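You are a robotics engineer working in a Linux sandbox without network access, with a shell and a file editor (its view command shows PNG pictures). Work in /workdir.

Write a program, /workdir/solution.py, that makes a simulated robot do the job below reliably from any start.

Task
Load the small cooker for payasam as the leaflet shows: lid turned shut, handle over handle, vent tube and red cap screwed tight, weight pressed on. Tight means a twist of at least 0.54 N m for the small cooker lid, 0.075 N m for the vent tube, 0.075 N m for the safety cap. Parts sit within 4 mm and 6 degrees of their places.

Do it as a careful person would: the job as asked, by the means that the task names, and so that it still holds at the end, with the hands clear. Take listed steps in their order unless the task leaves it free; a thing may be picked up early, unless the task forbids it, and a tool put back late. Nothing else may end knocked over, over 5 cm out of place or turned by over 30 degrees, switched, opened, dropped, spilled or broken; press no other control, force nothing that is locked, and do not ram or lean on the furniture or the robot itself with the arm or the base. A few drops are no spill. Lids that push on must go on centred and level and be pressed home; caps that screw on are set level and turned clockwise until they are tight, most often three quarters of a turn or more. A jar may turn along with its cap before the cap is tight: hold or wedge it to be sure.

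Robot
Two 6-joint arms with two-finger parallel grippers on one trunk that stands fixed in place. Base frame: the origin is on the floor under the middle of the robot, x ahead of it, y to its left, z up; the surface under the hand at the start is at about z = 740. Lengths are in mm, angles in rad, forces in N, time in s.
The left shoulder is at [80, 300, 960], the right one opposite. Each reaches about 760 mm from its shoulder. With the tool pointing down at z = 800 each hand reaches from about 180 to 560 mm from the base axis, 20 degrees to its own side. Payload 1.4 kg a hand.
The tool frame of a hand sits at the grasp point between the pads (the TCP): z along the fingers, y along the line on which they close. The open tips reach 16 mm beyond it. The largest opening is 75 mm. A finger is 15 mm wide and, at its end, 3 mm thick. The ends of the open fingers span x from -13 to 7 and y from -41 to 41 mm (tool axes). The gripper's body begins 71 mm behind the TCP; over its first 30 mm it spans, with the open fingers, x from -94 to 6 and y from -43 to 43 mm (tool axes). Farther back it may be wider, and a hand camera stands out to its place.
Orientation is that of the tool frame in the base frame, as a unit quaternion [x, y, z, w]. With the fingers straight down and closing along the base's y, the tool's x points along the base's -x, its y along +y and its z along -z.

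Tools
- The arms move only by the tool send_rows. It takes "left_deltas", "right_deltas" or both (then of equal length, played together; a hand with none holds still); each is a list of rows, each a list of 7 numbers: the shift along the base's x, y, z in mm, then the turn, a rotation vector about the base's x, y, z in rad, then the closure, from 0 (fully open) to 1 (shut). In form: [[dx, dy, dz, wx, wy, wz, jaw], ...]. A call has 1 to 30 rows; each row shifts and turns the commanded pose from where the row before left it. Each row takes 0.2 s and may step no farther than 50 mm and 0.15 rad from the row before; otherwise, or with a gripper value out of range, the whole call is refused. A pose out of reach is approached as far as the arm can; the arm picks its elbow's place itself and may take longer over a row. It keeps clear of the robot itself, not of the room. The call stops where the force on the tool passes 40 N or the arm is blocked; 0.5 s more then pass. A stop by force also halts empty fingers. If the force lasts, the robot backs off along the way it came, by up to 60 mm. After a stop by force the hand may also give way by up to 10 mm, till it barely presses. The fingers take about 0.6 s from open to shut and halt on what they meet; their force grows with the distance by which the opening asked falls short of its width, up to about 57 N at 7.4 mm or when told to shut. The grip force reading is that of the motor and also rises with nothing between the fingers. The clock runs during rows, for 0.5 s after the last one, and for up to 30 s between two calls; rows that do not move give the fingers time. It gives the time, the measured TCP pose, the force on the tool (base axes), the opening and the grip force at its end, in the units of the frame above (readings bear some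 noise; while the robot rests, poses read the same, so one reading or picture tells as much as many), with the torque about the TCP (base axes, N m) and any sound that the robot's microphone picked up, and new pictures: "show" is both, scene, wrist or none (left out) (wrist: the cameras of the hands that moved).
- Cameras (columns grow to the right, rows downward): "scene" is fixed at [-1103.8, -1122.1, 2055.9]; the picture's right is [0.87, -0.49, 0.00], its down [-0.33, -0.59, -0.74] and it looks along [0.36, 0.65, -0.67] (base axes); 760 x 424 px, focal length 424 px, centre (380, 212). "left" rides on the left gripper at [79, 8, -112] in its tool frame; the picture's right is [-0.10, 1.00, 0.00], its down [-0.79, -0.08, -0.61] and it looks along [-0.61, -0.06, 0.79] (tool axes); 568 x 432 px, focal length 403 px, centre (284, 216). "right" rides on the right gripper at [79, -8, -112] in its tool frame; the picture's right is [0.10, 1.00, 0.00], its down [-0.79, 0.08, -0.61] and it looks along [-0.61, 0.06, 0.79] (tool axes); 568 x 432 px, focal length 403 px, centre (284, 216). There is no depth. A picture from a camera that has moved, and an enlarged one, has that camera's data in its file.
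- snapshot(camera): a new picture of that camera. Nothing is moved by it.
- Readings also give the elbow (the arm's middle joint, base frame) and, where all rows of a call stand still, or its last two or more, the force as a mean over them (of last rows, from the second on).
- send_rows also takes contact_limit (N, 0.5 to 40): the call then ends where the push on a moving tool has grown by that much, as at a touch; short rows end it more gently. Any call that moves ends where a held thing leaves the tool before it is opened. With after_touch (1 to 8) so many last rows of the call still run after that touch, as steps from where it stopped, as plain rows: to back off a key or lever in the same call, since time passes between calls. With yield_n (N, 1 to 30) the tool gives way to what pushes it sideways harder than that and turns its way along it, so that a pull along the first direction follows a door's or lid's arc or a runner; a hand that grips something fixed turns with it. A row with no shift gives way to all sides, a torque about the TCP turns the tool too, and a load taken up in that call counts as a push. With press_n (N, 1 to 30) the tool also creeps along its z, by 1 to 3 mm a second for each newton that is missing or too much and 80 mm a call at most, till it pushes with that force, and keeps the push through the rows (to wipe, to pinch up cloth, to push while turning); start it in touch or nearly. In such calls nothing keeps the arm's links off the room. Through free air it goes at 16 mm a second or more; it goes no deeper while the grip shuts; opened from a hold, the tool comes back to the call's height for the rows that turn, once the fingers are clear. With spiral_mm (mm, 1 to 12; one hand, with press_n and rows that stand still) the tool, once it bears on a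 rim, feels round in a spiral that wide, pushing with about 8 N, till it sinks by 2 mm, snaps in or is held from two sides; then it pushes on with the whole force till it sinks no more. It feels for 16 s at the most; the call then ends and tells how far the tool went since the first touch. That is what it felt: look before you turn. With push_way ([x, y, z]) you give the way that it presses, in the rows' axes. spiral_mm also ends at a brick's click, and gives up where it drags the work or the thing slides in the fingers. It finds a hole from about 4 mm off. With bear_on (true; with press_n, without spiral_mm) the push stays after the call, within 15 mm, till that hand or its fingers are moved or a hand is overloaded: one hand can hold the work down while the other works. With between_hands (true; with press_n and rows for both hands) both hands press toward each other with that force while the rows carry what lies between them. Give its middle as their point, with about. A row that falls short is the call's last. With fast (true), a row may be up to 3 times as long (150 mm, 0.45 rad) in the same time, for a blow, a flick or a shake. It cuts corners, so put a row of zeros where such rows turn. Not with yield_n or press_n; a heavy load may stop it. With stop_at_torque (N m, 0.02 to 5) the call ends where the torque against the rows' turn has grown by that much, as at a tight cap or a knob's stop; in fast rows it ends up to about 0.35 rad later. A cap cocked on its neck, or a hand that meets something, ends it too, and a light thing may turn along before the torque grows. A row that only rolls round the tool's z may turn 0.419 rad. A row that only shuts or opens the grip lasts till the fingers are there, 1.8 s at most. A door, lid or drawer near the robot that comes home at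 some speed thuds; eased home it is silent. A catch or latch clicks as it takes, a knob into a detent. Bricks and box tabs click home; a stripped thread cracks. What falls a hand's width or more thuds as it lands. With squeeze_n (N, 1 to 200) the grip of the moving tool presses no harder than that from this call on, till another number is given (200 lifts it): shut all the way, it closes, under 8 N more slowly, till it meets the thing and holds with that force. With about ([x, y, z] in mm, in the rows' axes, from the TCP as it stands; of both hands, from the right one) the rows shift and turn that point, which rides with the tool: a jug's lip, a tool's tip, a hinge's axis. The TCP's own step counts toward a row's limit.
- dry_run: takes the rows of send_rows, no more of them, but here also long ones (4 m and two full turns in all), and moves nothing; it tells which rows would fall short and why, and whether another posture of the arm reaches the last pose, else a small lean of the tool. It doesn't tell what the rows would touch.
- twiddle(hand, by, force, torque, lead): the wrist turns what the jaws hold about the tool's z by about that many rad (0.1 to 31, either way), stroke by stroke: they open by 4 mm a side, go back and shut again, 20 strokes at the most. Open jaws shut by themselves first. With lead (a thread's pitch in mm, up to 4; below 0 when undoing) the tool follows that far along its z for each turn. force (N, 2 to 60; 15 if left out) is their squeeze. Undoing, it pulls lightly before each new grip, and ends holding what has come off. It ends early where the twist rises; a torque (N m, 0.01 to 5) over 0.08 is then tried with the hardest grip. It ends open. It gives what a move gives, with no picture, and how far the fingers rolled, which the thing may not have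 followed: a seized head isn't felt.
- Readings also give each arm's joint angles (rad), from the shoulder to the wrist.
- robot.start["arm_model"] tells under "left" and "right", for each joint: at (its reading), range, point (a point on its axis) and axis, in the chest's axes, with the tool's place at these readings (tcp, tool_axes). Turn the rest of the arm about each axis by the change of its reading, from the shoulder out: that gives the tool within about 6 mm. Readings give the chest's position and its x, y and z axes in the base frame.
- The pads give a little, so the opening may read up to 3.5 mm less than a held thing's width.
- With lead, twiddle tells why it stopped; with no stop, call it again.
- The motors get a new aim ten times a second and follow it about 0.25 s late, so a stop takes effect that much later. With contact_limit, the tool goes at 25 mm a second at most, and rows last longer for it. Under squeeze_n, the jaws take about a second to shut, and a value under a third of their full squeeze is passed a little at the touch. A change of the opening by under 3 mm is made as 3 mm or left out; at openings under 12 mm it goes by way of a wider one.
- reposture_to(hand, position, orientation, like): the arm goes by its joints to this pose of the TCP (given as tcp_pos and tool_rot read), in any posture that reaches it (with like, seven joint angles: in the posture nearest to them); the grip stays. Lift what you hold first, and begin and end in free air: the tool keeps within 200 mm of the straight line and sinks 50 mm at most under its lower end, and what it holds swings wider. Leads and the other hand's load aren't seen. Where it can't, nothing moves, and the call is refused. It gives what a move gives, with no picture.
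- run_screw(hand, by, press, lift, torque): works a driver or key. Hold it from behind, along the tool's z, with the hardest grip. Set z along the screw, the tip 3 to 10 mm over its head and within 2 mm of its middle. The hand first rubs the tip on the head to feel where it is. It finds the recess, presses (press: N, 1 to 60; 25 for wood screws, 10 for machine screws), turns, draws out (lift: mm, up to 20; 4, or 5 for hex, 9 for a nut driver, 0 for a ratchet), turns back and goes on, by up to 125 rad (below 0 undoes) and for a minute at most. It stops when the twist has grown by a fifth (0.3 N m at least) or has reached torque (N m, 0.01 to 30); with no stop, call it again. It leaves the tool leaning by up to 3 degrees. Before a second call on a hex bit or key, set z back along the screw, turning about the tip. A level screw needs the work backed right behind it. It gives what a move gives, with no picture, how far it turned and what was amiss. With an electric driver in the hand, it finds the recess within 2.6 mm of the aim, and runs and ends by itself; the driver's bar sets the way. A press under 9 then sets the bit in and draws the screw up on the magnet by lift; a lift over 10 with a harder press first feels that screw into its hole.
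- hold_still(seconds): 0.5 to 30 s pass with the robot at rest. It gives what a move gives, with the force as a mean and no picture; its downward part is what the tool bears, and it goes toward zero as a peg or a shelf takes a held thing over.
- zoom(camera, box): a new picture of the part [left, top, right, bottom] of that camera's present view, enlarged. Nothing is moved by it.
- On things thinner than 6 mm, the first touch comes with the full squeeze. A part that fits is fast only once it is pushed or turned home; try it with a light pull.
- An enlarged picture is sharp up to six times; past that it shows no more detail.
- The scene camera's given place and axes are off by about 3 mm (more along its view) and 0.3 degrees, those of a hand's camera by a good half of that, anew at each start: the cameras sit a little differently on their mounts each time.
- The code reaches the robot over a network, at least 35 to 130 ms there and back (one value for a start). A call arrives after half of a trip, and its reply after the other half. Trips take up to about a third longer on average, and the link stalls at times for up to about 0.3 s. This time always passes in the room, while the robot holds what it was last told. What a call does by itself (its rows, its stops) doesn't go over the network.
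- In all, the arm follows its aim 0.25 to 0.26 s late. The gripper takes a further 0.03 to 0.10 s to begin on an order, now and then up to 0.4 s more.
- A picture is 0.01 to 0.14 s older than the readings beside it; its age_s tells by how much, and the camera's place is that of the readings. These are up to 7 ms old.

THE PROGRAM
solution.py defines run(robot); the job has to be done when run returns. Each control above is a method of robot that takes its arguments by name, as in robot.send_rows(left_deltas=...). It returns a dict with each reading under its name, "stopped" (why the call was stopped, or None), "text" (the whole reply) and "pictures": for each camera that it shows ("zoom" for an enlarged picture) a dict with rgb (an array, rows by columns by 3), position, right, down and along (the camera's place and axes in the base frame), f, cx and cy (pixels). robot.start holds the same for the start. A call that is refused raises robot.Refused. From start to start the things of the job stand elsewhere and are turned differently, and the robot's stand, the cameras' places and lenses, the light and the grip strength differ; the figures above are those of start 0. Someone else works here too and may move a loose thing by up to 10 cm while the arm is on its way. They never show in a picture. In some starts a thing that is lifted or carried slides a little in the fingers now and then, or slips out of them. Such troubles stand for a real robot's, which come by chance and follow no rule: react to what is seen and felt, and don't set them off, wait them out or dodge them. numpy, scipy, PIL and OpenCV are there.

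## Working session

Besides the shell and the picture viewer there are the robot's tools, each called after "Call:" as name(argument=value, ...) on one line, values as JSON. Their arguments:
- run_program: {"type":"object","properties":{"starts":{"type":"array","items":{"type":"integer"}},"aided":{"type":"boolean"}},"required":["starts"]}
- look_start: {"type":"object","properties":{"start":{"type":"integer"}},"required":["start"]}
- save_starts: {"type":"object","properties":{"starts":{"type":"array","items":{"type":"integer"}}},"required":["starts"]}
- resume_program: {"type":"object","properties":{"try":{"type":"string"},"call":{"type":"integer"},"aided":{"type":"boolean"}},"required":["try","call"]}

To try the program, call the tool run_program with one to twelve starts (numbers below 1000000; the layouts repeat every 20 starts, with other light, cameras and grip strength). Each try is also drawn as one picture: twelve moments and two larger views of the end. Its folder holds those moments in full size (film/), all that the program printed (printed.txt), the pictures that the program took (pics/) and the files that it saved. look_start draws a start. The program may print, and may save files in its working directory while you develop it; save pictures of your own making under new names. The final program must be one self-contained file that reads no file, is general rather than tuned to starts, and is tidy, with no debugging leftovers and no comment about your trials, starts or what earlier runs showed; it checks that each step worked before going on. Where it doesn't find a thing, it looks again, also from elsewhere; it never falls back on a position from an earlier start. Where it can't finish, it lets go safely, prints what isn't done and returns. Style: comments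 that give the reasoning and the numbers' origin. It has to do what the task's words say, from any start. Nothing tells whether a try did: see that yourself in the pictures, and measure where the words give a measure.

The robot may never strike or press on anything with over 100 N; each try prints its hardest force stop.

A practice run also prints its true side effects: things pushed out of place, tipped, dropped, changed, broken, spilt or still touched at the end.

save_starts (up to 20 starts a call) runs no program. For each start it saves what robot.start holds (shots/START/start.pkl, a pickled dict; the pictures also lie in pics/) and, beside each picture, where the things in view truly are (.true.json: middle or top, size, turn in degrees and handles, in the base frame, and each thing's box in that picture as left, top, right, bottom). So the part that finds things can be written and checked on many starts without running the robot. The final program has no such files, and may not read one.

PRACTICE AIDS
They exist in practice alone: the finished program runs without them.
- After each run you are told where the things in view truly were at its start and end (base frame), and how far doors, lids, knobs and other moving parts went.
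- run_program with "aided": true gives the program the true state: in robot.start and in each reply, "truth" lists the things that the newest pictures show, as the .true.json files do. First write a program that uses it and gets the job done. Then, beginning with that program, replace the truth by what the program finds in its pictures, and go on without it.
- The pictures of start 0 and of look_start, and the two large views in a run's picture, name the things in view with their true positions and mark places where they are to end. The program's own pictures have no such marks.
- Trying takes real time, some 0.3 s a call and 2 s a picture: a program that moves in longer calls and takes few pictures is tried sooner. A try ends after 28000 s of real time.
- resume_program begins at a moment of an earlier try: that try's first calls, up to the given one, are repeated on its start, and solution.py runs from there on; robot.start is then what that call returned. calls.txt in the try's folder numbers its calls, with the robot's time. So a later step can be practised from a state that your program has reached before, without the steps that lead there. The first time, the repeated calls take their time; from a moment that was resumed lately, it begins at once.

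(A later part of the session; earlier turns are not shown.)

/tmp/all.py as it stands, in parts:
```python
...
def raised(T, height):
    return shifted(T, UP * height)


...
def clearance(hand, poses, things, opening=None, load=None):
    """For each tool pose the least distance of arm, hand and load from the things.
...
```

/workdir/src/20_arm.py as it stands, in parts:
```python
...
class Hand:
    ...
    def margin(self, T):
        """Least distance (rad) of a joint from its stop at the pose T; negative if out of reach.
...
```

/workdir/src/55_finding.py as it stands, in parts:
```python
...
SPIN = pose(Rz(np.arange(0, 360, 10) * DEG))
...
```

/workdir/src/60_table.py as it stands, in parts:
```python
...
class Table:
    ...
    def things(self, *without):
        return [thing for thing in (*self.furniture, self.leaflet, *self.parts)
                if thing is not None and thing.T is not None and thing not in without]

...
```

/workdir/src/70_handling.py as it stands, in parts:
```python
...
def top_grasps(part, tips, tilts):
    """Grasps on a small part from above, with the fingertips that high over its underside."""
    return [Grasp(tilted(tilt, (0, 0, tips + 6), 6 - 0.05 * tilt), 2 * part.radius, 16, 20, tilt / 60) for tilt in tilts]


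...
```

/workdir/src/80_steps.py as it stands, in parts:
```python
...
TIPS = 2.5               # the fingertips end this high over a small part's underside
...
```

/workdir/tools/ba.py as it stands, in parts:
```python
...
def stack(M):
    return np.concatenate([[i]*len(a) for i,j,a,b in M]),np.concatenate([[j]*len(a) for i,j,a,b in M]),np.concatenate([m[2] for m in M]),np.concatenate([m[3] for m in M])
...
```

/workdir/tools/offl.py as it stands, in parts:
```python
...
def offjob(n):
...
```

```bash
cd /workdir && cat src/60_table.py src/55_finding.py
```

```text
# ---------------------------------------------------------------- what is on the table

# Tool places (mm), headings and tilts (degrees) from which a hand sees its half of the table.
# They use every wrist joint over a wide range, which the calibration needs.
OUTLOOKS = {"left": [(300, 300, 1000, 0, 0), (240, 460, 1040, -90, 30), (280, 380, 1000, -45, -15), (400, 160, 1000, -75, -15),
                     (260, 170, 1000, 80, 20), (240, 220, 1000, 30, -15), (480, 340, 1000, 30, -15), (240, 420, 1000, -30, -15)],
            "right": [(300, -330, 1000, 0, 0), (260, -300, 1000, 75, 10), (240, -420, 1000, 30, -15), (360, -540, 1000, -75, -15),
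                      (280, -340, 1000, -60, -15), (240, -200, 1000, -90, 30), (240, -220, 1000, -30, -15), (480, -260, 1000, -15, -15)]}
PARKED = {"left": pose(DOWN, (270, 400, 1010)), "right": pose(DOWN, (270, -430, 1010))}
# The rims are given 2 mm more than they measure, for what the trays' places may be off.
TRAY_SOLIDS = [Box((-150, 150), (-210, 210), (0, 4)),
               *(Box((x - 5, x + 5), (-210, 210), (0, 12)) for x in (-147, 147)),
               *(Box((-150, 150), (y - 5, y + 5), (0, 12)) for y in (-207, 207))]


class Table:
    """What the robot knows of the things before it, and how it looks at them and moves among them."""

    def __init__(self, rig):
        self.rig = rig
        self.parts = make_parts()
        self.cooker, self.cover, self.gasket, self.lid = self.parts[0], *self.parts[4:7]
        self.loaded = []       # the parts that are in or on the cooker
        self.carried = None    # the part that is in a hand
        self.trays, self.furniture, self.top, self.leaflet = [], [], None, None

    def things(self, *without):
        return [thing for thing in (*self.furniture, self.leaflet, *self.parts)
                if thing is not None and thing.T is not None and thing not in without]

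    def off_trays(self, places):
        """Signed distance of places from the nearer tray."""
        return np.min([outside_tray(places, tray) for tray in self.trays], 0)

    def floor(self, places):
        return np.where(self.off_trays(places) < 0, TRAY_FLOOR, TABLE)

    def put(self, part, T):
        """Notes a part's pose. The cooker takes along what is loaded, and so does the lid once it is on."""
        group = [self.cooker, *self.loaded]
        if part.T is not None and part in group and part in (self.cooker, self.lid):
            change = T @ inv(part.T)
            for member in group:
                member.T = change @ member.T
        part.T = T

    # ------------------------------------------------------------ moving

    def go(self, hand, goal, without=(), load=None, upright=None):
        path = []
        for leg in route(hand, goal, self.things(*without), load, upright):
            path += [*leg, leg[-1]]  # a row at rest keeps the lagging arm from cutting the corner
        why = hand.follow(path)
        if why:
            raise Trouble(f"the {hand.side} hand was stopped on its way ({why})")

    def park(self, *hands):
        for hand in hands:
            if norm(gap(hand.tool, PARKED[hand.side])[0]) > 30:
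                self.go(hand, PARKED[hand.side])

    def viewpoint(self, hand, target, reach, things):
        """The tool pose that shows target from most nearly above and reach away, and how good it is."""
        azimuth, tilt = grid_of(bearing(target - SHOULDER[hand.side]) + np.arange(-105, 106, 15) * DEG, np.arange(-45, 31, 7.5) * DEG)
        R = Rz(azimuth) @ Ry(tilt) @ DOWN
        sight = hand.mount[:3, :3] @ unit([0, -0.23, 1])  # the middle of what the gripper leaves free
        T = pose(R, target - R @ (hand.mount[:3, 3] + reach * sight))
        good = (merit(hand, T[:, None], things, 15, 30, opening=FULL_OPENING)
                - 1.2 * angle_between(R @ sight, -UP) - 0.1 * np.abs(hand.joints_for(T)[:, 5]))
        return T[good.argmax()], good.max()

    def look_at(self, target, reach, hands=None):
        """A view of target by the hand that gets the best one, or None if it is out of sight for both."""
        options = [(*self.viewpoint(hand, target, reach + more, self.things()), hand)
                   for more in (0, 50) for hand in hands or self.rig.hands]
        T, good, hand = max(options[:len(options) // 2], key=lambda option: option[1])
        if good == -np.inf:
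            T, good, hand = max(options, key=lambda option: option[1])
        if good == -np.inf:
            return None
        self.park(self.rig.other(hand))
        hand.open_to(FULL_OPENING)
        self.go(hand, T)
        return hand.look()

    # ------------------------------------------------------------ looking

    def overview(self):
        """Views from all outlooks. They lie above everything within reach."""
        self.park(*self.rig.hands)
        views = []
        for hand in self.rig.hands:
            hand.open_to(FULL_OPENING)
            for *place, azimuth, tilt in OUTLOOKS[hand.side]:
                hand.follow(by_joints(hand, hand.tool, pose(Rz(azimuth * DEG) @ Ry(tilt * DEG) @ DOWN, place)))
                views.append(hand.look())
            hand.follow(by_joints(hand, hand.tool, PARKED[hand.side]))
        return views

    def survey(self):
        """Calibrates both arms and finds what is on the table."""
        views = self.overview()
        trays = []
        for hand in self.rig.hands:
            own = [view for view in views if view.hand is hand]
            hand.mount = camera_mount(hand.side)
            calibrate_mount(hand, own[:4])
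            for view in own:
                view.update()
            trays.append(rough_tray(own, hand.side))
        self.trays, miss = calibrate(self.rig, views, trays)
        if miss > 2.0:
            raise Trouble("the trays' outlines don't fit the pictures")
        self.furniture = [Thing("tray", TRAY_SOLIDS, pose(Rz(yaw), (x, y, TABLE))) for x, y, yaw in self.trays]
        for part in self.parts:
            if not part.small:
                self.spot_large(part, views)
        self.top, self.leaflet = table_and_leaflet(views, [part for part in self.parts if part.T is not None], self.trays)
        self.spot_small(views)
        for part in self.parts:
            if part.T is None:
                self.locate(part)

    def spot_large(self, part, views):
        """Seeks a large part all over the views. Tells whether it was found.

        One that has been dropped may lean on another part, or on the cooker's rim.
        """
        on_cooker = part is self.lid and part in self.loaded
        found = find_large(part, views, part.place[2] if on_cooker else TABLE if part is self.cooker else TRAY_FLOOR, False)
        if found:
            height = part.place[2] if on_cooker else self.floor(found.place)
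            self.put(part, pose(Rz(bearing(found.T[:3, 0])), [*found.place[:2], height]))
        elif part is not self.cooker and not on_cooker:
            found = next(filter(None, (find_large(part, views, TRAY_FLOOR + height, True) for height in (12, 32, COOKER_RIM))), None)
            part.T = found.T if found else part.T
        return found is not None

    def spot_small(self, views):
        """Takes a close look at each speck in the views until no small part is missing."""
        for red in (False, True):
            for place in specks(red, views, [part for part in self.parts if part.T is not None], self.top, self.leaflet):
                missing = [part for part in self.parts if part.small and part.T is None and (part.face == "red") == red]
                if missing and all(norm((part.middle - place)[:2]) > 25 for part in self.parts if part.T is not None):
                    self.identify(missing, place)

    def look_round(self):
        """Finds all loose parts anew, since any of them may have been moved."""
        views = self.overview()
        for part in self.parts[1:]:
            if part.small and part not in self.loaded:
                part.T = None
            elif part not in self.loaded:
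                self.spot_large(part, views)
        self.spot_small(views)

    def identify(self, candidates, place):
        """Looks closely at a place and notes which of the small parts is there, if any."""
        view = self.look_at(place, 190)
        if view is None:
            return False
        view = view.hand.zoom(place, 42)
        fits = {part: find_small(part, view, place, self.floor(place)) for part in candidates}
        part = max(fits, key=lambda part: fits[part].support if fits[part] else 0)
        if fits[part]:
            part.T = resting(part, fits[part].T, view.eye, self.floor(fits[part].place))
        return fits[part] is not None

    def outermost(self, part):
        """Once the lid is on, the cooker is told by it."""
        return self.lid if part is self.cooker and self.lid in self.loaded else part

    def screens(self, part):
        """The things that may hide some of a large part. The pot may hide its own handle."""
        pot = self.cooker.body if part is self.cooker else self.cooker
        tall = [self.carried, *self.parts[7:]] if part is self.lid else [pot, *(thing for thing in (self.gasket, self.lid) if thing in self.loaded), self.carried]
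        return [thing for thing in tall if thing not in (part, None) and thing.T is not None]

    def covered_shape(self, eye):
        """What shows of the cooker and in it when the gasket hides its rim."""
        seats = {part: apply(inv(self.cooker.T), part.place) for part in (self.cover, self.gasket) if part in self.loaded}
        return np.concatenate([lugs_shape(eye), *(part.shape(eye - seat) + [seat, np.zeros(3)] for part, seat in seats.items())])

    def fit_level(self, part, view, spread, aslant):
        """The best fit of a large part that stands level. In a view that is aslant a handle is too vague to go by."""
        hidden, turns, fits = hidden_by(self.screens(part)), part.handled and not aslant, []
        for shape in [part.shape, self.covered_shape] if part is self.cooker and self.cover in self.loaded else [part.shape]:
            shape = shape if turns else without_handle(shape)
            found = fit_part(part, view, part.T, (spread, spread, 3), (0, 0, 3 * turns), part.middle, hidden, shape)
            fits.append(found)
            if turns:  # its circles fit at any turn, so the turn is sought on its own
                T, _ = best_of(shape(apply(inv(found.T), view.eye)), found.T @ pose(Rz(np.arange(-45, 46) * DEG)), [view], 1.0)
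                if norm(gap(T, found.T)[1]) > 1.5 * DEG:
                    fits.append(fit(shape, [view], T, (1.5, 1.5, 2), (0, 0, 1), None, hidden))
        return max(fits, key=lambda found: found.support)

    def measure(self, part, view, spread=6.0, aslant=False):
        """Corrects the pose of a part that rests near where it is thought to be. Tells whether it is there."""
        part = self.outermost(part)
        if part.small:
            lying = part.T[2, 2] < 0.9
            view = view.hand.zoom(part.middle, 22 + 1.5 * spread)
            found = fit_part(part, view, part.T, (spread, spread, 2), (2 * lying, 2 * lying, 6 * lying), part.middle)
        else:
            found = self.fit_level(part, view, spread, aslant)
            if part is not self.cooker and part not in self.loaded:
                # What has been dropped may rest askew on a tray's rim.
                askew = fit_part(part, view, part.T, (spread, spread, 5), (5, 5, 3 * part.handled), part.middle,
                                 hidden_by(self.screens(part)))
                if borne_out(askew) and (askew.support > found.support + 0.15 or part.T[2, 2] < np.cos(2 * DEG)):
                    part.T = askew.T
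                    return True
        if not borne_out(found):
            return False
        # The part's height is known from what it rests on, so what the fit finds amiss there is the arm's own error.
        error = apply(found.T @ inv(part.T), part.middle)[2] - part.middle[2]
        if found.support > 0.6:
            view.hand.correct_height(0.7 * error)
            view.update()
        self.put(part, raised(found.T, -error))
        return True

    def look_over(self, part, hands=None):
        """A view that takes in a whole large part, handle and all."""
        return self.look_at(apply(part.T, [35 * part.handled, 0, part.circles[0][1]]), 150 + 1.5 * part.radius, hands)

    def locate(self, part):
        """Finds a part anew: first round the place where it was, then anywhere on the table. Gives a view of a large one."""
        if part.small:
            last, part.T = None if part.T is None else part.middle, None
            if last is not None and not self.identify([part], last):
                self.spot_small(list(filter(None, [self.look_at(last, 280)])))
            if part.T is None:
                self.spot_small(self.overview())
            if part.T is not None:
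                return None
        else:
            part = self.outermost(part)
            for near in (True, True, False, False):
                view = part.T is not None and self.look_over(part)
                if view and self.measure(part, view):
                    return view
                if not (near and view and self.spot_large(part, [view])) and not self.spot_large(part, self.overview()):
                    break
        raise Trouble(f"the {part.name} is nowhere to be seen")


# ---------------------------------------------------------------- finding things from above

CELL = 2.0
MAP = np.stack(np.meshgrid(np.arange(120, 900, CELL), np.arange(-860, 640, CELL), 0, indexing="ij"), -1)[:, :, 0]
SPIN = pose(Rz(np.arange(0, 360, 10) * DEG))
# The share of its edges that a fit needs to count as found. Shapes laid on the wrong thing stay under 0.35.
FOUND = 0.4


def borne_out(found, least=FOUND, handle=False):
    """Whether a fit is to be trusted. A pot's circles fit at any turn, so a handle in view has to fit, too."""
    far = found.hits[norm((found.points - found.place)[:, :2]) > 97]
    return found.support > least and found.count >= 25 and (far.mean() > 0.25 if len(far) >= 10 else not handle)


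def peaks(score, count, apart):
    """Places on the map of the highest local maxima, with their scores."""
    size = int(apart / CELL) | 1
    i, j = np.nonzero((score == cv2.dilate(score, np.ones((size, size)))) & (score > 0))
    return [(MAP[i[k], j[k]], score[i[k], j[k]]) for k in np.argsort(-score[i, j])[:count]]


def circle_score(views, radii, z):
    """For each place on the map, how well level circles round it at the height z lie on edges."""
    along, seen = np.zeros(MAP.shape[:2] + (2,), np.float32), np.zeros(MAP.shape[:2], np.float32)
    for view in views:
        uv = view.project(MAP + UP * z)
        free = cv2.erode(sample(view.free, uv), np.ones((3, 3))) * (norm(MAP + UP * z - view.eye) < 650)
        root = np.sqrt(sample(blurred(view.rgb, 1.0), uv) + 4)
        gx, gy = cv2.Scharr(root, -1, 0, 1) / 32, cv2.Scharr(root, -1, 1, 0) / 32
        xx, yy, xy = (gx * gx).sum(2), (gy * gy).sum(2), (gx * gy).sum(2)
        along += np.dstack([xx - yy, 2 * xy]) * (free / (xx + yy + 0.6))[..., None]
        seen += free
    span = np.arange(-100, 101, CELL)
    x, y = np.meshgrid(span, span, indexing="ij")
    band = sum(np.exp(-((np.hypot(x, y) - radius) / 2) ** 2) for radius in radii)
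    band, twice = band / band.sum(), 2 * np.arctan2(y, x)
    total = cv2.filter2D(along[..., 0], -1, band * np.cos(twice)) + cv2.filter2D(along[..., 1], -1, band * np.sin(twice))
    return total / (cv2.filter2D(seen, -1, band) + 0.3)


def face_of(view, centre):
    """What a round thing's face looks like: "yellow", "brown", "holed", "plain" or None."""
    points = centre + np.concatenate([ring(radius, 0, 2.0)[:, 0] for radius in range(20, 47, 3)])
    uv = view.project(points[view.sees(points)])
    if len(uv) < 100:
        return None
    red, green, blue = np.median(sample(view.rgb, uv), 0) + 1
    if blue < 0.65 * red:  # green lies 0.7 of the way from blue to red in dal, 0.35 in jaggery
        return "yellow" if green - blue > 0.53 * (red - blue) else "brown"
    if green > 1.25 * red:
        return None
    # The grid's holes make the brightness vary by 0.3 or more; plain steel stays under 0.15.
    grey, scale = view.rgb.sum(2), view.pixels_per_mm(centre)
    detail = sample(blurred(grey, 1.2 * scale), uv) / (sample(blurred(grey, 4 * scale), uv) + 10)
    return "holed" if np.ptp(np.percentile(detail, (10, 90))) > 0.2 else "plain"


def best_of(edges, poses, views, blur_mm, measure=View.agreement):
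    """The one of the poses at which the edges lie best on those in the views, and its score."""
    points, tangents = apply(poses, edges[:, 0]), edges[:, 1] @ poses[:, :3, :3].swapaxes(1, 2)
    score = sum(measure(view, points, tangents, blur_mm).mean(1) for view in views)
    return poses[score.argmax()], score.max()


def fit_part(part, view, guess, shifts, turns, about=None, hidden=None, shape=None):
    """Fits a part, or another shape that it has in this view.

    The grid's rims are faint. Its holes, laid in at the turn that suits best, fix its pose far better.
    """
    found = fit(shape or part.shape, [view], guess, shifts, turns, about, hidden, 0.25 if part.small else 0.5)
    if part.face != "holed":
        return found
    T, _ = best_of(HOLES, found.T @ pose(Rz(np.arange(60) * DEG)), [view], 1.0)
    return fit(lambda eye: np.concatenate([part.shape(eye), HOLES]), [view], T, (1.5, 1.5, 2), (*np.minimum(turns[:2], 2), 1),
               found.place, hidden)


def find_large(part, views, bottom, askew):
    """A rough fit of a round part whose underside is at about the height bottom, or None."""
    z = bottom + part.circles[0][1]
    for place, score in peaks(circle_score(views, [radius for radius, _ in part.circles], z), 8, 40):
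        T = pose(p=place + UP * bottom)
        if part.handled:
            T, _ = best_of(part.shape(UP * 300), T @ pose(Rz(np.arange(0, 360, 1.5) * DEG)), views, 2.0)
        outline = apply(T, part.shape(UP * 300)[:, 0])
        view = max(views, key=lambda v: v.sees(outline).mean() - norm(v.eye - T[:3, 3]) / 1000)
        if score > 0.08 - 0.04 * askew and (not part.face or face_of(view, place + UP * (z - 6)) == part.face):
            found = fit_part(part, view, T, *(((6, 6, 10), (9, 9, 3)) if askew else ((3, 3, 4), (0.3, 0.3, 1.5))), place + UP * z)
            if borne_out(found, 0.5 if askew else 0.3, part.handled and found.support < 0.55):
                return found
    return None


def find_small(part, view, near, floor):
    """The fit of a small part that stands or lies within some 20 mm of the place near, or None.

    On other things the steel parts' shapes reach a support of 0.46. The cap shows few edges, but nothing else is red.
    """
    shifts = np.stack(grid_of(np.arange(-21, 22, 1.5), np.arange(-21, 22, 1.5), 0), 1)
    centre = pose(p=near * [1, 1, 0] + UP * (floor + part.radius))
    lying = [T @ pose(Ry(tilt * DEG)) @ at(z=-0.35 * part.height) for T in centre @ SPIN for tilt in part.lies]
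    guesses = [best_of(part.shape(apply(inv(T), view.eye))[::2], shifted(T, shifts), [view], 1.0, View.closeness)
               for T in [raised(centre, -part.radius), *lying]]
    guesses = guesses[:1] + sorted(guesses[1:], key=lambda guess: -guess[1])[:4]
    found = max((fit_part(part, view, T, (1.5, 1.5, 3), (3, 3, 5), apply(T, UP * part.height / 2)) for T, _ in guesses),
                key=lambda found: found.support)
    if not borne_out(found, 0.25 if part.face == "red" else 0.5):
        return None
    red = np.median(sample(view.greenness(), view.project((found.points + found.points.mean(0)) / 2))) < -0.4
    return found if red == (part.face == "red") else None


def resting(part, T, eye, floor):
    """A small part's fitted pose, moved along the line of sight till it rests on the floor; its y axis lies level."""
    middle, axis = apply(T, UP * part.height / 2), T[:3, 2] if T[2, 2] < 0.9 else UP
    R = Rz(bearing(axis)) @ Ry(angle_between(axis, UP))
    height = floor - ((part.corners - UP * part.height / 2) @ R.T)[:, 2].min()
    return pose(R, middle + (middle - eye) * (height - middle[2]) / (middle - eye)[2]) @ at(z=-part.height / 2)


def colour_map(views, z, known):
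    """For each place on the map the shares of the views that show it coloured, grey, glinting and red.

    What the known things cover in a view is left out. Places that no view shows have no shares.
    """
    votes, seen = np.zeros(MAP.shape[:2] + (4,), np.float32), np.zeros(MAP.shape[:2] + (1,), np.float32)
    for view in views:
        free = view.free.copy()
        for thing in known:
            for solid in thing.solids:
                corners = apply(thing.T, solid.corners())
                if ((corners - view.eye) @ view.camera[:3, 2]).min() > 20:
                    hull = cv2.convexHull(np.round(view.project(corners)).astype(np.int32))
                    cv2.fillPoly(free, [hull], 0)
                    cv2.polylines(free, [hull], True, 0, 7)
        # Where a tray borders on wood the colours blend to grey; such thin lines don't count.
        green = view.greenness()
        grey = cv2.morphologyEx((np.abs(green) < 0.08).astype(np.uint8), cv2.MORPH_OPEN, np.ones((3, 3))) > 0
        # Glare on the table is grey, too, but smooth; a small steel part has light next to dark.
        light, size = blurred(view.rgb.sum(2), 0.7), int(8 * view.f / (view.eye[2] - z)) | 1
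        glinting = grey & (cv2.erode(light, np.ones((size, size))) < 0.65 * cv2.dilate(light, np.ones((size, size))))
        uv, rays = view.project(MAP + UP * z), MAP + UP * z - view.eye
        weight = (sample(free, uv) * (rays[..., 2] / norm(rays)) ** 4)[..., None]  # steep views count most
        votes += weight * sample(np.dstack([~grey, grey, glinting, green < -0.4]).astype(np.float32), uv)
        seen += weight
    return np.moveaxis(votes / (seen + 0.01), -1, 0)


def largest(mask):
    """The places on the map that make up the largest patch of a mask."""
    _, labels, stats, _ = cv2.connectedComponentsWithStats(mask.astype(np.uint8))
    return MAP[labels == 1 + stats[1:, cv2.CC_STAT_AREA].argmax()] if len(stats) > 1 else np.zeros((0, 3))


def hull_of(places):
    return cv2.convexHull(places[:, :2].astype(np.float32))[:, 0].astype(float)


def inside(hull, points):
    """How far points lie inside a convex outline that runs counterclockwise."""
    along = unit(np.roll(hull, -1, 0) - hull)
    away = points[..., None, :2] - hull
    return (along[:, 0] * away[..., 1] - along[:, 1] * away[..., 0]).min(-1)


def table_and_leaflet(views, known, trays):
    """The table top's outline, and the leaflet as an obstacle (None where none is seen)."""
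    coloured, grey, _, _ = colour_map(views, TABLE, known)
    # Furniture beside the table may be coloured, too: no more than 40 mm beyond the trays' ends is trusted.
    wood = (coloured > 0.6) & (np.abs(MAP[..., 1] - trays[:, 1].mean()) < np.ptp(trays[:, 1]) / 2 + TRAY_HALF[1] + 40)
    top = hull_of(largest(cv2.morphologyEx(wood.astype(np.uint8), cv2.MORPH_OPEN, np.ones((5, 5)))))
    paper = largest(cv2.morphologyEx(((grey > 0.6) & (inside(top, MAP) > 10)).astype(np.uint8), cv2.MORPH_OPEN, np.ones((9, 9))))
    if len(paper) * CELL ** 2 < 5000:
        return top, None
    # Its foot is the longest side that faces the robot; it leans back from there by 36 degrees.
    hull = cv2.approxPolyDP(hull_of(paper).astype(np.float32), 4, True)[:, 0].astype(float)
    sides = np.roll(hull, -1, 0) - hull
    k = sides[:, 1].argmin()
    T = pose(Rz(bearing(sides[k]) + np.pi / 2), [*hull[k], TABLE])
    across = apply(inv(T), paper)[:, 1]
    return top, Thing("leaflet", [Box((0, 60), (across.min(), across.max()), (0, 330))], T @ pose(Ry(36 * DEG)))


def specks(red, views, known, top, leaflet):
    """Places within reach where a small red or else steel part may be, the likeliest first."""
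    share = colour_map(views, TRAY_FLOOR + 8, known)[3 if red else 2]
    share *= (inside(top, MAP) > 10) & (np.minimum(*(norm((MAP - point)[..., :2]) for point in SHOULDER.values())) < 760)
    if leaflet:
        share *= distance([Box((-10, 400), (leaflet.solids[0].low[1] - 10, leaflet.solids[0].high[1] + 10), (-9, 9))],
                          pose(Rz(leaflet.yaw), leaflet.place), MAP + UP * TABLE) > 0
    return [place + UP * (TRAY_FLOOR + 8) for place, score in peaks(blurred(share, 3), 8, 40) if score > 0.08]
```

```bash
cd /workdir && cat src/45_space.py; cat exp/trace.py | head -90; cat exp/logger.py; cat tools/plans.py
```

```text
# ---------------------------------------------------------------- the room that things and hands take

class Ring:
    """A solid of revolution about z between two radii and two heights."""

    def __init__(self, inner, outer, bottom, top, x=0.0):
        self.inner, self.outer, self.bottom, self.top = inner or -outer, outer, bottom, top
        self.foot = np.array([x, 0.0, 0.0])

    def beyond(self, p):
        radius = norm((p - self.foot)[..., :2])
        return np.stack([np.maximum(self.inner - radius, radius - self.outer),
                         np.maximum(self.bottom - p[..., 2], p[..., 2] - self.top)], -1)

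    def corners(self):
        return np.concatenate([ring(self.outer, z, 20)[:, 0] + self.foot for z in (self.bottom, self.top)])


class Box:
    def __init__(self, xs, ys, zs):
        self.low, self.high = np.array([xs, ys, zs], float).T

    def beyond(self, p):
        return np.maximum(self.low - p, p - self.high)

    def corners(self):
        return np.stack(grid_of(*(np.linspace(a, b, int((b - a) / 25) + 2) for a, b in zip(self.low, self.high))), 1)


def distance(solids, T, points):
    """Signed distance of points from solids that stand at the pose T."""
    local = apply(inv(T), points)
    return np.min([norm(np.maximum(d, 0)) + np.minimum(d.max(-1), 0) for d in (s.beyond(local) for s in solids)], 0)


def hand_balls(opening):
    """The hand as balls (x, y, z, radius) in the tool frame.

    A finger is a wedge from its tip to the gripper's body; its faces are sampled without a radius.
    The rest follows the task's figures and the other hand's pictures.
    """
    balls = []
    for z, back, front in [(16.4, -3, 5), (13, -8, 6.5)] + [(z, z - 22, 6.5) for z in range(9, -72, -8)]:
        for x in np.linspace(back, front, int((front - back) / 14) + 2):
            for y in opening / 2 + np.array([0, max(3, 4.7 - 0.3 * z)]):
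                balls += [(x, y, z, 0), (x, -y, z, 0)]
    for x, y, z in zip(*grid_of(np.linspace(-91, 3, 7), np.linspace(-40, 40, 6), (-74, -86, -98))):
        if x in (-91, 3) or abs(y) == 40 or z == -74:
            balls.append((x, y, z, 3))
    return np.array(balls + [(-44, 0, -130, 45), (82, 0, -120, 28), (45, 0, -130, 18), (10, 0, -130, 18)])


class Thing:
    """A part with the room it takes. Its frame has the origin in the middle of its underside."""

    def __init__(self, name, solids, T=None):
        self.name, self.solids, self.T = name, solids, T
        self.corners = np.concatenate([solid.corners() for solid in solids])

    @property
    def place(self):
        return self.T[:3, 3]

    @property
    def yaw(self):
        return bearing(self.T[:3, 0])


ROOMY = 30.0  # more clearance than this is not worth telling apart
# The table, and the robot's own platform, trunk and shoulders as dry_run outlines them.
FIXTURES = [Thing("table", [Box((0, 1200), (-1200, 1200), (640, TABLE))], at()),
            Thing("robot", [Box((-100, 165), (-478, 478), (700, 873)), Box((-100, 80), (-100, 100), (700, 1600))], at()),
            *(Thing("shoulder", [Ring(0, 52, -110, 50)], pose(p=point)) for point in SHOULDER.values())]


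def arm_balls(hand, q):
    elbow, pitch, wrist = links(hand.side, q)
    return np.stack([wrist] + [pitch + (elbow - pitch) * share for share in (0, 0.25, 0.5, 0.75, 1)], -2)


def clearance(hand, poses, things, opening=None, load=None):
    """For each tool pose the least distance of arm, hand and load from the things.

    load holds the points of a carried thing in the tool frame.
    """
    balls = hand_balls(hand.width if opening is None else opening)
    if load is not None:
        balls = np.vstack([balls, np.pad(load, ((0, 0), (0, 1)))])
    flat = poses.reshape(-1, 4, 4)
    points = np.concatenate([apply(flat, balls[:, :3]), arm_balls(hand, hand.joints_for(flat))], 1)
    radii = np.concatenate([balls[:, 3], np.full(6, 45.0)])
    least = np.full(len(flat), ROOMY)
    low, high = (points - radii[:, None]).min(1) - ROOMY, (points + radii[:, None]).max(1) + ROOMY
    for thing in things + FIXTURES:
        corners = apply(thing.T, thing.corners)
        near = ((low < corners.max(0)) & (high > corners.min(0))).all(1)
        if near.any():
            least[near] = np.minimum(least[near], (distance(thing.solids, thing.T, points[near]) - radii).min(1))
    return least.reshape(poses.shape[:-2])


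def arm_things(hand):
    """An arm where it is now, as obstacles for the other."""
    places = np.vstack([arm_balls(hand, hand.joints), apply(hand.tool, [[-5, 0, -25], [-44, 0, -90], [70, 0, -120]])])
    return [Thing("arm", [Ring(0, 55, -55, 55)], pose(hand.tool[:3, :3], place)) for place in places]


def hidden_by(things):
    """A test of which points of a shape lie behind the things."""
    def hidden(view, points):
        sight, blocked = unit(view.eye - points), np.zeros(len(points), bool)
        for thing in things:
            # Each line of sight is tried over the stretch where it is at the thing's height.
            heights = apply(thing.T, thing.corners)[:, 2]
            low, high = (np.maximum((z - points[:, 2]) / np.maximum(sight[:, 2], 0.1), 4) for z in (heights.min(), heights.max()))
            ray = points + sight * np.linspace(low, high, 60)[..., None]
            blocked |= distance(thing.solids, thing.T, ray).min(0) < 0.5
        return blocked
    return hidden


def merit(hand, ways, things, need, ample=10.0, **grip):
    """How good each of the ways (a stack of pose sequences) is: 1 for ample room and reach, -inf if it fails."""
    margin = hand.margin(ways).min(-1)
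    room = np.full(margin.shape, -np.inf)
    reached = margin > 0.04
    if reached.any():
        room[reached] = clearance(hand, ways[reached], things, **grip).min(-1)
    good = 0.4 * np.minimum(margin / 0.25, 1) + 0.6 * np.minimum((room - need) / (ample - need), 1)
    return np.where(room >= need, good, -np.inf)


def by_joints(hand, A, B):
    a, b = hand.joints_for(A), hand.joints_for(B)
    n = int(np.abs(b - a).max() / 0.07) + 1
    return hand.tool_at(a + (b - a) * np.arange(1, n + 1)[:, None] / n)


def lifted(hand, T, z):
    """T raised to the height z and drawn in toward the shoulder as far as the reach demands."""
    inward = unit((SHOULDER[hand.side] - T[:3, 3]) * [1, 1, 0])
    options = shifted(raised(T, max(0, z - T[2, 3])), inward * np.arange(0, 300, 15)[:, None])
    reached = hand.margin(options) > 0.06
    return options[reached.argmax()] if reached.any() else T


def route(hand, goal, things, load=None, upright=None):
    """Legs of a free way from the present pose to goal.

    upright is a direction in the tool frame that has to keep pointing up. Long ways lead over the
    cooker's height where they can, since things may have been moved since they were seen.
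    """
    start, things = hand.tool, things + arm_things(hand.rig.other(hand))
    at_ends = clearance(hand, np.array([start, goal]), things, load=load).min() - 1

    def fits(leg, need):
        return (hand.margin(leg).min() > 0.01 and clearance(hand, leg, things, load=load).min() >= need
                and (upright is None or angle_between(leg[:, :3, :3] @ upright, UP).max() < 25 * DEG))

    def aside(T):
        """T stepped aside to where there is most room to rise, as from under the cooker's flange."""
        options = shifted(T, 35 * heading(np.arange(8) * np.pi / 4))
        room = np.min([clearance(hand, raised(options, height), things, load=load) for height in range(0, 121, 30)], 0)
        return options[np.where(hand.margin(options) > 0.04, room, -np.inf).argmax()]

    def detours():
        if norm(gap(start, goal)[0]) < 130:
            yield []
        for z in (915, 960, 1010):
            up, over = lifted(hand, start, z), lifted(hand, goal, z)
            yield from ([up, over], [raised(start, 25), up, over, raised(goal, 25)], [up], [over])
        yield []
        for out, back in (aside(start), goal), (start, aside(goal)), (aside(start), aside(goal)):
            yield from ([out, lifted(hand, out, z), lifted(hand, back, z), back] for z in (915, 960, 1010))
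        yield from ([lifted(hand, start, z), pose(DOWN, HOME[hand.side]), lifted(hand, goal, z)] for z in (915, 1010, 0))

    for need in min(22.0, at_ends), min(4.0, at_ends):
        for stops in detours():
            legs = []
            for A, B in zip([start] + stops, stops + [goal]):
                legs.append(next((leg for leg in (line(A, B, 25.0, 0.08), by_joints(hand, A, B)) if fits(leg, need)), None))
                if legs[-1] is None:
                    break
            else:
                return legs
    raise Trouble(f"no free way for the {hand.side} hand")


import traceback, inspect as _inspect
TN={'cooker':'small cooker','grid':'cooker grid','dal pan':'dal pan','jaggery pan':'jaggery pan','pan cover':'pan cover','gasket':'rubber gasket','lid':'small cooker lid','vent tube':'vent tube','red cap':'safety cap','weight':'whistle weight'}
DEV={}
def tplace(name):
    t=DEV['R'].truth.get(TN[name])
    if t is None: return None
    c=np.array(t['centre'],float)
    return c-{'cooker':42.7,'lid':48}.get(name,0)*heading(t['yaw']*DEG)-UP*(t['size'][2]/2 if name not in('vent tube','red cap','weight') else 0)
def say(*a): DEV['R'].say(len(DEV['R'].log),*a)
def tell(name,rel=True):
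    p=tplace(name)
    if p is None: return ''
    t=DEV['R'].truth[TN[name]]; c=tplace('cooker')
    return f"TRUE{p-(c if rel and name!='cooker' else 0)} y{t['yaw']:.0f} t{t['tilt']}"
def wrapf(owner,name,after):
    f=owner[name] if isinstance(owner,dict) else getattr(owner,name)
    def g(*a,**k):
        r=f(*a,**k); after(r,*a,**k); return r
    if isinstance(owner,dict): owner[name]=g
    else: setattr(owner,name,g)
def who(shape):
    return next((p.name for p in DEV['J'].table.parts if p.shape is shape),{'fit_part':'grid'}.get(shape.__qualname__.split('.')[0],shape.__name__))
def after_fit(r,shape,views,guess,*a,**k):
    caller=_inspect.stack()[2].function
    k=2
    while caller in('<genexpr>','fit_part','<dictcomp>','<listcomp>'): k+=1; caller=_inspect.stack()[k].function
    if caller in('find_large','calibrate_mount','find_small') or r.support<.3 and 'covered' in str(shape): return
    n=who(shape); e=''
    if n in TN and tplace(n) is not None:
        p=next(p for p in DEV['J'].table.parts if p.name==n); e=f"err{(apply(r.T,UP*p.height/2) if p.small else r.place)-tplace(n)}"
    say(' fit',caller,n,views[0].hand.side[0],f's{r.support:.2f} n{r.count} d{r.place-guess[:3,3]} tilt{angle_between(r.T[:3,2],UP)/DEG:.1f}',e)
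    DEV['fits'].append((len(DEV['R'].log),n,r.T,guess,views[0].camera,r.support))
wrapf(globals(),'fit',after_fit)
wrapf(globals(),'find_small',lambda r,part,*a:say(' small',part.name,*((f's{r.support:.2f} n{r.count} tilt{angle_between(r.T[:3,2],UP)/DEG:.0f}','err',None if tplace(part.name) is None else apply(r.T,UP*part.height/2)-tplace(part.name)) if r else ())))
wrapf(globals(),'find_large',lambda r,part,*a:say(' large',part.name,r and f's{r.support:.2f} err{None if tplace(part.name) is None else r.place-tplace(part.name)}'))
wrapf(globals(),'calibrate',lambda r,*a:say('calib',round(r[1],2)))
wrapf(globals(),'lower',lambda r,h,*a:say(' lower',round(r,1),h.force))
wrapf(Hand,'grip',lambda r,h,*a:say(' grip',r,h.force))
wrapf(Handler,'plan',lambda r,s,part,*a,**k:say('plan',part.name,r and f'{r.hand.side} {r.good:.2f} pick{r.pick[:3,3].round()} z{r.pick[:3,2]} place{r.place[:3,3].round()} z{r.place[:3,2]} w{r.grasp.width}'))
wrapf(Job,'inspect',lambda r,s,part,*a:say('inspect',part.name,r,*((part.place-s.cooker.place,tell(part.name)) if r else ())))
_Tinit=Trouble.__init__
def _ti(s,*a): _Tinit(s,*a); say('TROUBLE',*a)
Trouble.__init__=_ti
_Jinit=Job.__init__
def _ji(s,robot): _Jinit(s,robot); DEV['J']=s
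Job.__init__=_ji
def state_of(J):
    t=J.table
    return dict(cal=[(h.offsets,h.stand,h.mount,h.drift,h.jaw) for h in J.rig.hands],T=[p.T for p in t.parts],loaded=[p.name for p in t.loaded],trays=t.trays,top=t.top,
        leaflet=t.leaflet and (t.leaflet.solids[0].low,t.leaflet.solids[0].high,t.leaflet.T))
def checkpoint(name):
    DEV['cp'][name]=(len(DEV['R'].log),pickle.dumps(state_of(DEV['J']))); say('CHECKPOINT',name)
def begin(R):
    J=Job(R); t=J.table
    if 'STATE' not in globals():
        t.survey(); checkpoint('survey'); return J
    s=pickle.loads(STATE)
    for h,c in zip(J.rig.hands,s['cal']): h.offsets,h.stand,h.mount,h.drift,h.jaw=c; h.look()
    for p,T in zip(t.parts,s['T']): p.T=T
    t.loaded=[p for n in s['loaded'] for p in t.parts if p.name==n]; t.trays=s['trays']; t.top=s['top']
    t.furniture=[Thing("tray", TRAY_SOLIDS, pose(Rz(yaw), (x, y, TABLE))) for x, y, yaw in t.trays]
    if s['leaflet']: t.leaflet=Thing('leaflet',[Box(*np.array(s['leaflet'][:2]).T)],s['leaflet'][2])
    return J
def traced(main):
    def run(robot):
        R=DEV['R']=Logged(robot); DEV['fits']=[]; DEV['cp']={}
        try: main(R)
        except Exception as e:
            R.say('CRASH',traceback.format_exc().replace('\n','\n# ')); print('CRASH',repr(e)[:150])
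        J=DEV['J']; R.save(dict(fits=DEV['fits'],cp=DEV['cp'],cal=[[h.offsets,h.stand,h.mount] for h in J.rig.hands]))
    return run
wrapf(Job,'nudge',lambda r,s,p,w,l:say('nudged',p.name,w[:2],f'lag{l:.1f}',tell(p.name)))


import pickle, time as _time
class Logged:
    """dev only: records every call"""
    def __init__(s, robot):
        s._r=robot; s.start=robot.start; s.Refused=robot.Refused; s.log=[]; s.f=open('log.txt','w'); s.truth={}
        s.note_truth(robot.start)
    def note_truth(s,r):
        for t in r.get('truth') or []: s.truth[t['name']]=t
    def __getattr__(s,n):
        def call(**kw):
            r=getattr(s._r,n)(**kw); s.note_truth(r)
            s.log.append((n,kw,r))
            extra=[l for l in r['text'].split('\n') if not l.startswith(('left_','right_','chest','time','left joints','right joints')) and 'its own' not in l]
            h='left' if 'left_deltas' in kw or kw.get('hand')=='left' else 'right'
            if n not in('zoom','snapshot'):
                s.f.write(f"{len(s.log)} t{r.get('time')} {n} {h} {({k:(len(v) if k.endswith('deltas') else v) for k,v in kw.items()})} p{r.get(h+'_tcp_pos')} F{r.get(h+'_contact_force')} M{r.get(h+'_ft_torque')} w{r.get(h+'_gripper_width')} g{r.get(h+'_gripper_force')} {r['stopped'] or ''} {' | '.join(extra)}\n")
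            else: s.f.write(f"{len(s.log)} {n} {kw}\n")
            s.f.flush(); return r
        return call
    def say(s,*a): s.f.write('# '+' '.join(str(x) for x in a)+'\n'); s.f.flush()
    def save(s,extra=None): pickle.dump((s.start,s.log,extra),open('log.pkl','wb'))
np.set_printoptions(suppress=True,precision=2,linewidth=200)
import sys; sys.path.insert(0,'/workdir/tools')
from offl import *
class Stop(Exception): pass
def check(n):
    J=offjob(n); t=J.table; H=J.handler; out=[]
    if any(p.T is None for p in t.parts): out.append('missing:'+','.join(p.name for p in t.parts if p.T is None))
    t.put(J.cooker,pose(Rz(HANDLE_WAY),J.station())); out.append(str(J.cooker.place[:2].round()))
    plans=[]; P=Handler.plan
    def plan(*a,**k):
        p=P(H,*a,**k); plans.append(p); return p
    H.plan=plan
    def stop(*a,**k): raise Stop
    H.fetch=stop; t.park=stop; t.locate=lambda p:None; J.draw_near=lambda:None
    def do(f,*a):
        plans.clear()
        try: f(*a)
        except Stop: pass
        except Trouble as e: out.append('TROUBLE'); return None
        p=plans[-1]; out.append('-'*(len(plans)-1)+f'{p.hand.side[0]}{p.good:.1f}'); return p
    def move(f,part,*a):
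        for k in range(3):
            p=do(f,*a)
            if p is None or len(plans)==1: return
            part.T=p.place@inv(p.grasp.G)
    for part in J.layers:
        move(J.put_in,part,part); part.T=pose(p=J.aim(part)); 
        if n<0: out.append('('); do(J.nudge,part); out.append(')')
        t.loaded.append(part)
    out.append('| lid'); move(J.put_lid_on,J.lid); J.lid.T=J.lid_seat(ARROW); t.loaded.append(J.lid); do(J.swing_lid); J.lid.T=J.lid_seat(6*DEG); do(J.tighten_lid); J.lid.T=J.lid_seat(0)
    for part in(J.vent,J.cap,J.weight):
        out.append('| '+part.name[0]+str([max(len(J.sweep(h,part,g))*5 for h in J.rig.hands) for g in top_grasps(part,TIPS,(0,10,20))]))
        if part.T is None: continue
        for k in range(3):
            if part.T[2,2]>0.9: break
            p=do(H.stand_up,part,POSTS[part.name].waist)
            if p is None: break
            part.T=p.place@inv(p.grasp.G)
            if part.T[2,2]>0.9: part.T=pose(p=[*part.place[:2],t.floor(part.place)])
        if part.T[2,2]>0.9:
            for k in range(2):
                p=do(J.slip_on,part)
                if p is None or len(plans)==1: break
                part.T=p.place@inv(p.grasp.G)
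        part.T=pose(p=J.seat(part)); t.loaded.append(part); t.put(J.cooker,J.cooker.T@pose(Rz(-0.4)))
    print(n,' '.join(out),flush=True)
for n in map(int,sys.argv[1:]): check(n)
```

```bash
cd /workdir && cat tools/offl.py; cat > /tmp/c16.py <<'E'
import sys; sys.path.insert(0,'/workdir/tools')
from offl import *
J=offjob(16); t=J.table; H=J.handler; p=J.cap
print(p.T)
for hand in J.rig.hands:
  for g in top_grasps(p,TIPS,(0,15,30,42)):
    poses=p.T@SPIN@g.approach
    ways=np.stack([raised(poses,h) for h in (0,45)],1)
    m=hand.margin(ways).min(-1)
    c=clearance(hand,ways,t.things(p),opening=g.opening).min(-1)
    ok=m>0.04
    print(hand.side,ok.sum(),np.round(c[ok],1),np.round(m[ok],2))
E
python3 /tmp/c16.py
```

```text
import sys; sys.path.insert(0,'/workdir/tools')
from dev import *
exec(open('/workdir/exp/truths.py').read(),globals())
TN={'cooker':'small cooker','grid':'cooker grid','dal pan':'dal pan','jaggery pan':'jaggery pan','pan cover':'pan cover','gasket':'rubber gasket','lid':'small cooker lid','vent tube':'vent tube','red cap':'safety cap','weight':'whistle weight'}
def tpose(t):
    c=np.array(t['centre'],float); y=t['yaw']*DEG
    if t['tilt']>45: return pose(Rz(y)@Ry(np.pi/2),c)@at(0,0,-t['size'][2]/2)
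    return pose(Rz(y),c-{'small cooker':42.7,'small cooker lid':48}.get(t['name'],0)*heading(y)-UP*t['size'][2]/2)
def offjob(n):
    st=pickle.load(open(f'/workdir/shots/{n}/start.pkl','rb')); J=Job(FakeRobot(st)); t=J.table
    d={x['name']:x for x in LAYOUTS[n]}
    for p in t.parts:
        if TN[p.name] in d: p.T=tpose(d[TN[p.name]])
    tr=sorted([x for x in LAYOUTS[n] if x['name']=='green tray'],key=lambda x:-x['centre'][1])
    t.trays=np.array([[*x['centre'][:2],x['yaw']*DEG+np.pi/2] for x in tr])
    t.furniture=[Thing("tray", TRAY_SOLIDS, pose(Rz(yaw), (x, y, TABLE))) for x, y, yaw in t.trays]
    x0=t.trays[1][0]-185; t.top=np.array([[x0,t.trays[1][1]-250],[x0+700,t.trays[1][1]-250],[x0+700,t.trays[0][1]+250],[x0,t.trays[0][1]+250]])
    if 'cooker leaflet' in d:
        l=d['cooker leaflet']; t.leaflet=Thing('leaflet',[Box((0,60),(-210,210),(0,328))],pose(Rz(l['yaw']*DEG+np.pi/2),[*l['centre'][:2],740])@at(-96)@pose(Ry(36*DEG)))
    return J
[[  -1.     0.     0.   221. ]
 [  -0.    -1.     0.  -267. ]
 [   0.     0.     1.   739.5]
 [   0.     0.     0.     1. ]]
left 0 [] []
left 0 [] []
left 8 [-24.  -23.1  -1.2  -0.3 -19.  -40.7 -60.3 -77.3] [0.1  0.16 0.21 0.23 0.24 0.22 0.17 0.11]
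left 12 [ -25.6  -31.7  -31.7  -25.2   -1.2    0.1  -23.3  -47.   -68.4  -86.9 -101.9 -109.7] [0.12 0.29 0.42 0.53 0.6  0.64 0.64 0.61 0.55 0.45 0.31 0.15]
right 26 [-17.   -3.4   0.5  -1.1  -2.3 -12.3 -21.8 -22.6 -22.6 -22.6 -22.6 -22.6 -22.6 -22.6 -22.6 -22.6 -21.8 -12.3  -2.5  -1.4   0.4  -3.4 -17.  -28.4 -37.2 -43.1] [0.19 0.22 0.25 0.28 0.3  0.33 0.36 0.38 0.4  0.41 0.42 0.43 0.43 0.43 0.43 0.42 0.4  0.38 0.36 0.34 0.31 0.28 0.26 0.23 0.2  0.06]
right 23 [-12.4   0.5  -0.4 -10.9 -28.8 -45.  -47.7 -47.7 -47.7 -47.7 -47.7 -47.7 -47.7 -47.7 -47.7 -45.  -28.8 -10.9  -0.5   0.5  -0.3  -8.6 -16.1] [0.08 0.26 0.27 0.25 0.24 0.22 0.21 0.2  0.19 0.18 0.17 0.17 0.17 0.18 0.18 0.19 0.2  0.22 0.23 0.25 0.26 0.28 0.13]
right 10 [ -0.3 -19.  -40.7 -60.3 -77.3 -40.7 -19.   -0.4   0.5  -0.3] [0.11 0.29 0.22 0.16 0.1  0.08 0.14 0.2  0.27 0.17]
right 7 [-47.  -68.4 -86.9 -47.  -23.3   0.1  -0.1] [0.19 0.18 0.08 0.04 0.15 0.25 0.06]
```

```bash
cd /workdir && cat src/20_arm.py
```

```text
# ---------------------------------------------------------------- the arms

# Link lengths and joint ranges as robot.start["arm_model"] gives them. The six angles are
# counted alike for both arms: yaw, shoulder, elbow, wrist pitch, wrist swing, roll.
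SHOULDER = {"left": np.array([60.0, 300.0, 960.0]), "right": np.array([60.0, -300.0, 960.0])}
UPPER_ARM, FOREARM, WRIST, ELBOW_ZERO = 264.0, 252.3, 73.9, 0.240
WRIST_IN_TOOL = np.array([-44.0, 0.0, -166.4])
Q_MIN = np.array([-2.58, -1.535, 0.035, -1.535, -1.535, -2.059])
Q_MAX = np.array([2.58, 2.059, 3.054, 1.535, 1.535, 2.059])
FULL_OPENING = 75.0


def links(side, q):
    """Places of the elbow, the wrist's pitch joint and the wrist's centre."""
    yaw, shoulder, elbow, wrist = np.moveaxis(q[..., :4, None], -2, 0)
    out = heading(yaw[..., 0])
    points = [SHOULDER[side] + 20 * out]
    for length, lean in (UPPER_ARM, shoulder), (FOREARM, shoulder + elbow - ELBOW_ZERO), (WRIST, shoulder + elbow + wrist):
        points.append(points[-1] + length * (np.sin(lean) * out + np.cos(lean) * UP))
    return points[1:]


def forward(side, q):
    """Tool pose at the joint angles q."""
    R = Rz(q[..., 0]) @ Ry(q[..., 1:4].sum(-1) - np.pi) @ Rx(q[..., 4]) @ Rz(q[..., 5]) @ DOWN
    return pose(R, links(side, q)[2] - R @ WRIST_IN_TOOL)


def inverse(side, T):
    """Joint angles for a tool pose. Beyond the reach the elbow angle comes out negative."""
    wrist = T[..., :3, :3] @ WRIST_IN_TOOL + T[..., :3, 3] - SHOULDER[side]
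    yaw = bearing(wrist)
    M = Rz(-yaw) @ T[..., :3, :3]
    side_swing = np.arcsin(np.clip(M[..., 1, 2], -1, 1))
    pitch = np.arctan2(-M[..., 0, 2], -M[..., 2, 2])
    roll = bearing((Rx(-side_swing) @ Ry(-pitch) @ M @ DOWN)[..., 0])
    out = norm(wrist[..., :2]) + WRIST * np.sin(pitch) - 20
    up = wrist[..., 2] + WRIST * np.cos(pitch)
    cosine = (out ** 2 + up ** 2 - UPPER_ARM ** 2 - FOREARM ** 2) / (2 * UPPER_ARM * FOREARM)
    bend = np.arccos(np.clip(cosine, -1, 1))
    shoulder = np.arctan2(out, up) - np.arctan2(FOREARM * np.sin(bend), UPPER_ARM + FOREARM * np.cos(bend))
    elbow = bend + ELBOW_ZERO
    return np.stack([yaw, shoulder, np.where(cosine < 0.99, elbow, -cosine),
                     pitch + np.pi - shoulder - elbow, side_swing, roll], -1)


def sag(q):
    """How far shoulder and wrist give under the arm's own weight (fitted to camera poses)."""
    give, pitch = np.zeros_like(q), np.sin(q[..., 1:4].sum(-1))
    reach = UPPER_ARM * np.sin(q[..., 1]) + FOREARM * np.sin(q[..., 1] + q[..., 2] - ELBOW_ZERO) + WRIST * pitch
    give[..., 1], give[..., 3], give[..., 4] = 0.67 * reach / 400, 0.84 * pitch, -0.76 * np.sin(q[..., 4])
    return give * DEG


def camera_mount(side):
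    """The hand camera's nominal pose in the tool frame (from the task's figures)."""
    s = 1 if side == "left" else -1
    u, _, v = np.linalg.svd([[-0.097 * s, -0.7872, -0.609], [0.9953, -0.077 * s, -0.0595 * s],
                             [0, -0.6118, 0.791]])
    return pose(u @ v, [79, 8 * s, -112.3])


class Hand:
    """One arm. Its callers deal in true poses; the errors of the readings are undone here."""

    def __init__(self, rig, side):
        self.rig, self.side = rig, side
        self.offsets = np.zeros(6)   # true joint angles less those read
        self.stand = np.eye(4)       # how the whole arm is tilted and shifted against its readings
        self.drift = 0.0             # the share of that in height which was found after the calibration
        self.mount = camera_mount(side)
        self.jaw = 0.0
        self.whole = None            # the newest picture that is not enlarged

    def read(self, name):
        return np.array(self.rig.reply[f"{self.side}_{name}"], float)

    @property
    def width(self):
        return float(self.read("gripper_width"))

    @property
    def force(self):
        return self.read("contact_force")

    @property
    def read_pose(self):
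        return pose(Rotation.from_quat(self.read("tool_rot")).as_matrix(), self.read("tcp_pos"))

    @property
    def joints(self):
        return inverse(self.side, self.read_pose)

    @property
    def tool(self):
        return self.tool_at(self.joints)

    def tool_at(self, q):
        return self.stand @ forward(self.side, q + self.offsets + sag(q))

    def correct_height(self, error):
        """Takes note that the tool is that much lower than reckoned. In all that is never over 7 mm."""
        change = np.clip(self.drift - error, -7, 7) - self.drift
        self.drift, self.stand = self.drift + change, raised(self.stand, change)

    def joints_for(self, T):
        q = inverse(self.side, inv(self.stand) @ T) - self.offsets
        return q - sag(q)

    def margin(self, T):
        """Least distance (rad) of a joint from its stop at the pose T; negative if out of reach.

        A nearly straight elbow is as bad as a stop, so 125 mm of reach in hand count as one radian.
        """
        q = self.joints_for(T)
        in_hand = (UPPER_ARM + FOREARM) * (1 - np.cos((q[..., 2] - ELBOW_ZERO) / 2))
        return np.minimum(np.minimum(q - Q_MIN, Q_MAX - q).min(-1), in_hand / 125)

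    def rows(self, path):
        """Rows that lead from the present readings through the true poses of path.

        They add to the robot's last aim, so each call makes up for what friction left over from the one before.
        """
        rows, last = [], self.read_pose
        for T in path:
            for step in line(last, forward(self.side, self.joints_for(T)), 48.0, 0.145):
                rows.append([*np.concatenate(gap(last, step)).tolist(), self.jaw])
                last = step
        return rows

    def send(self, rows, **options):
        """Plays rows; gives the reason why they were cut short, or None."""
        for k in range(0, len(rows), 30):
            reply = self.rig.call("send_rows", **{self.side + "_deltas": rows[k:k + 30]}, **options)
            if reply["stopped"] or "out of reach" in reply["text"]:
                return reply["stopped"] or "out of reach"
        return None

    def rest(self, rows=1):
        return [[0.0] * 6 + [self.jaw]] * rows

    def follow(self, path, **options):
        return self.send(self.rows(path), **options)

    def move(self, T, step=30.0, **options):
        """A straight move. A last row at rest lets the lagging arm arrive before it is read."""
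        return self.follow([*line(self.tool, T, step), T], **options)

    def settle(self, T, within=0.6, tries=3):
        """Friction leaves the arm a millimetre or two off its aim: nudge it until it reads right."""
        for _ in range(tries):
            d, w = gap(self.tool, T)
            if norm(d) < within and norm(w) < within * DEG:
                break
            self.move(T)
        return norm(gap(self.tool, T)[0])

    def sink(self, depth):
        """Lowers the aim by depth, whatever is in the way, and gives how far the tool has followed."""
        before, count = self.tool[2, 3], int(abs(depth) / 2) + 1
        self.send([[0, 0, -depth / count, 0, 0, 0, self.jaw]] * count + self.rest())
        return before - self.tool[2, 3]

    def slide(self, way, **options):
        """Shifts the aim by a short way. Correcting that by the readings would wind the soft arm up, and it would overshoot."""
        self.send(self.rest(3) + [[*(way / 6).tolist(), 0, 0, 0, self.jaw]] * 6 + self.rest(2), **options)

    def open_to(self, width):
        self.jaw = float(np.clip(1 - width / FULL_OPENING, 0, 1))
        self.send(self.rest())

    def grip(self, force=200):
        self.jaw = 1.0
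        self.send(self.rest(3), squeeze_n=force)
        return self.width

    def look(self):
        """A picture after a row at rest, so that the arm has stopped creeping and the readings go with it."""
        self.send(self.rest(), show="wrist")
        self.whole = self.rig.reply["pictures"][self.side]
        return View(self, self.whole)

    def zoom(self, centre, radius):
        """An enlarged view of a ball in space; six times is as far as the detail goes."""
        local = apply(inv(self.tool @ self.mount), centre)
        whole = self.whole
        rows, columns = whole["rgb"].shape[:2]
        half = np.clip(whole["f"] * radius / local[2], rows / 12, rows / 2) * np.array([columns / rows, 1])
        middle = np.clip(whole["f"] * local[:2] / local[2] + [whole["cx"], whole["cy"]], half, [columns, rows] - half)
        box = [int(round(v)) for v in (*(middle - half), *(middle + half))]
        return View(self, self.rig.robot.zoom(camera=self.side, box=box)["pictures"]["zoom"])


class Rig:
    """The robot with its newest readings."""

    def __init__(self, robot):
        self.robot, self.reply = robot, robot.start
        self.left, self.right = Hand(self, "left"), Hand(self, "right")
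        self.hands = (self.left, self.right)

    def call(self, control, **arguments):
        self.reply = getattr(self.robot, control)(**arguments)
        return self.reply

    def other(self, hand):
        return self.right if hand is self.left else self.left
```

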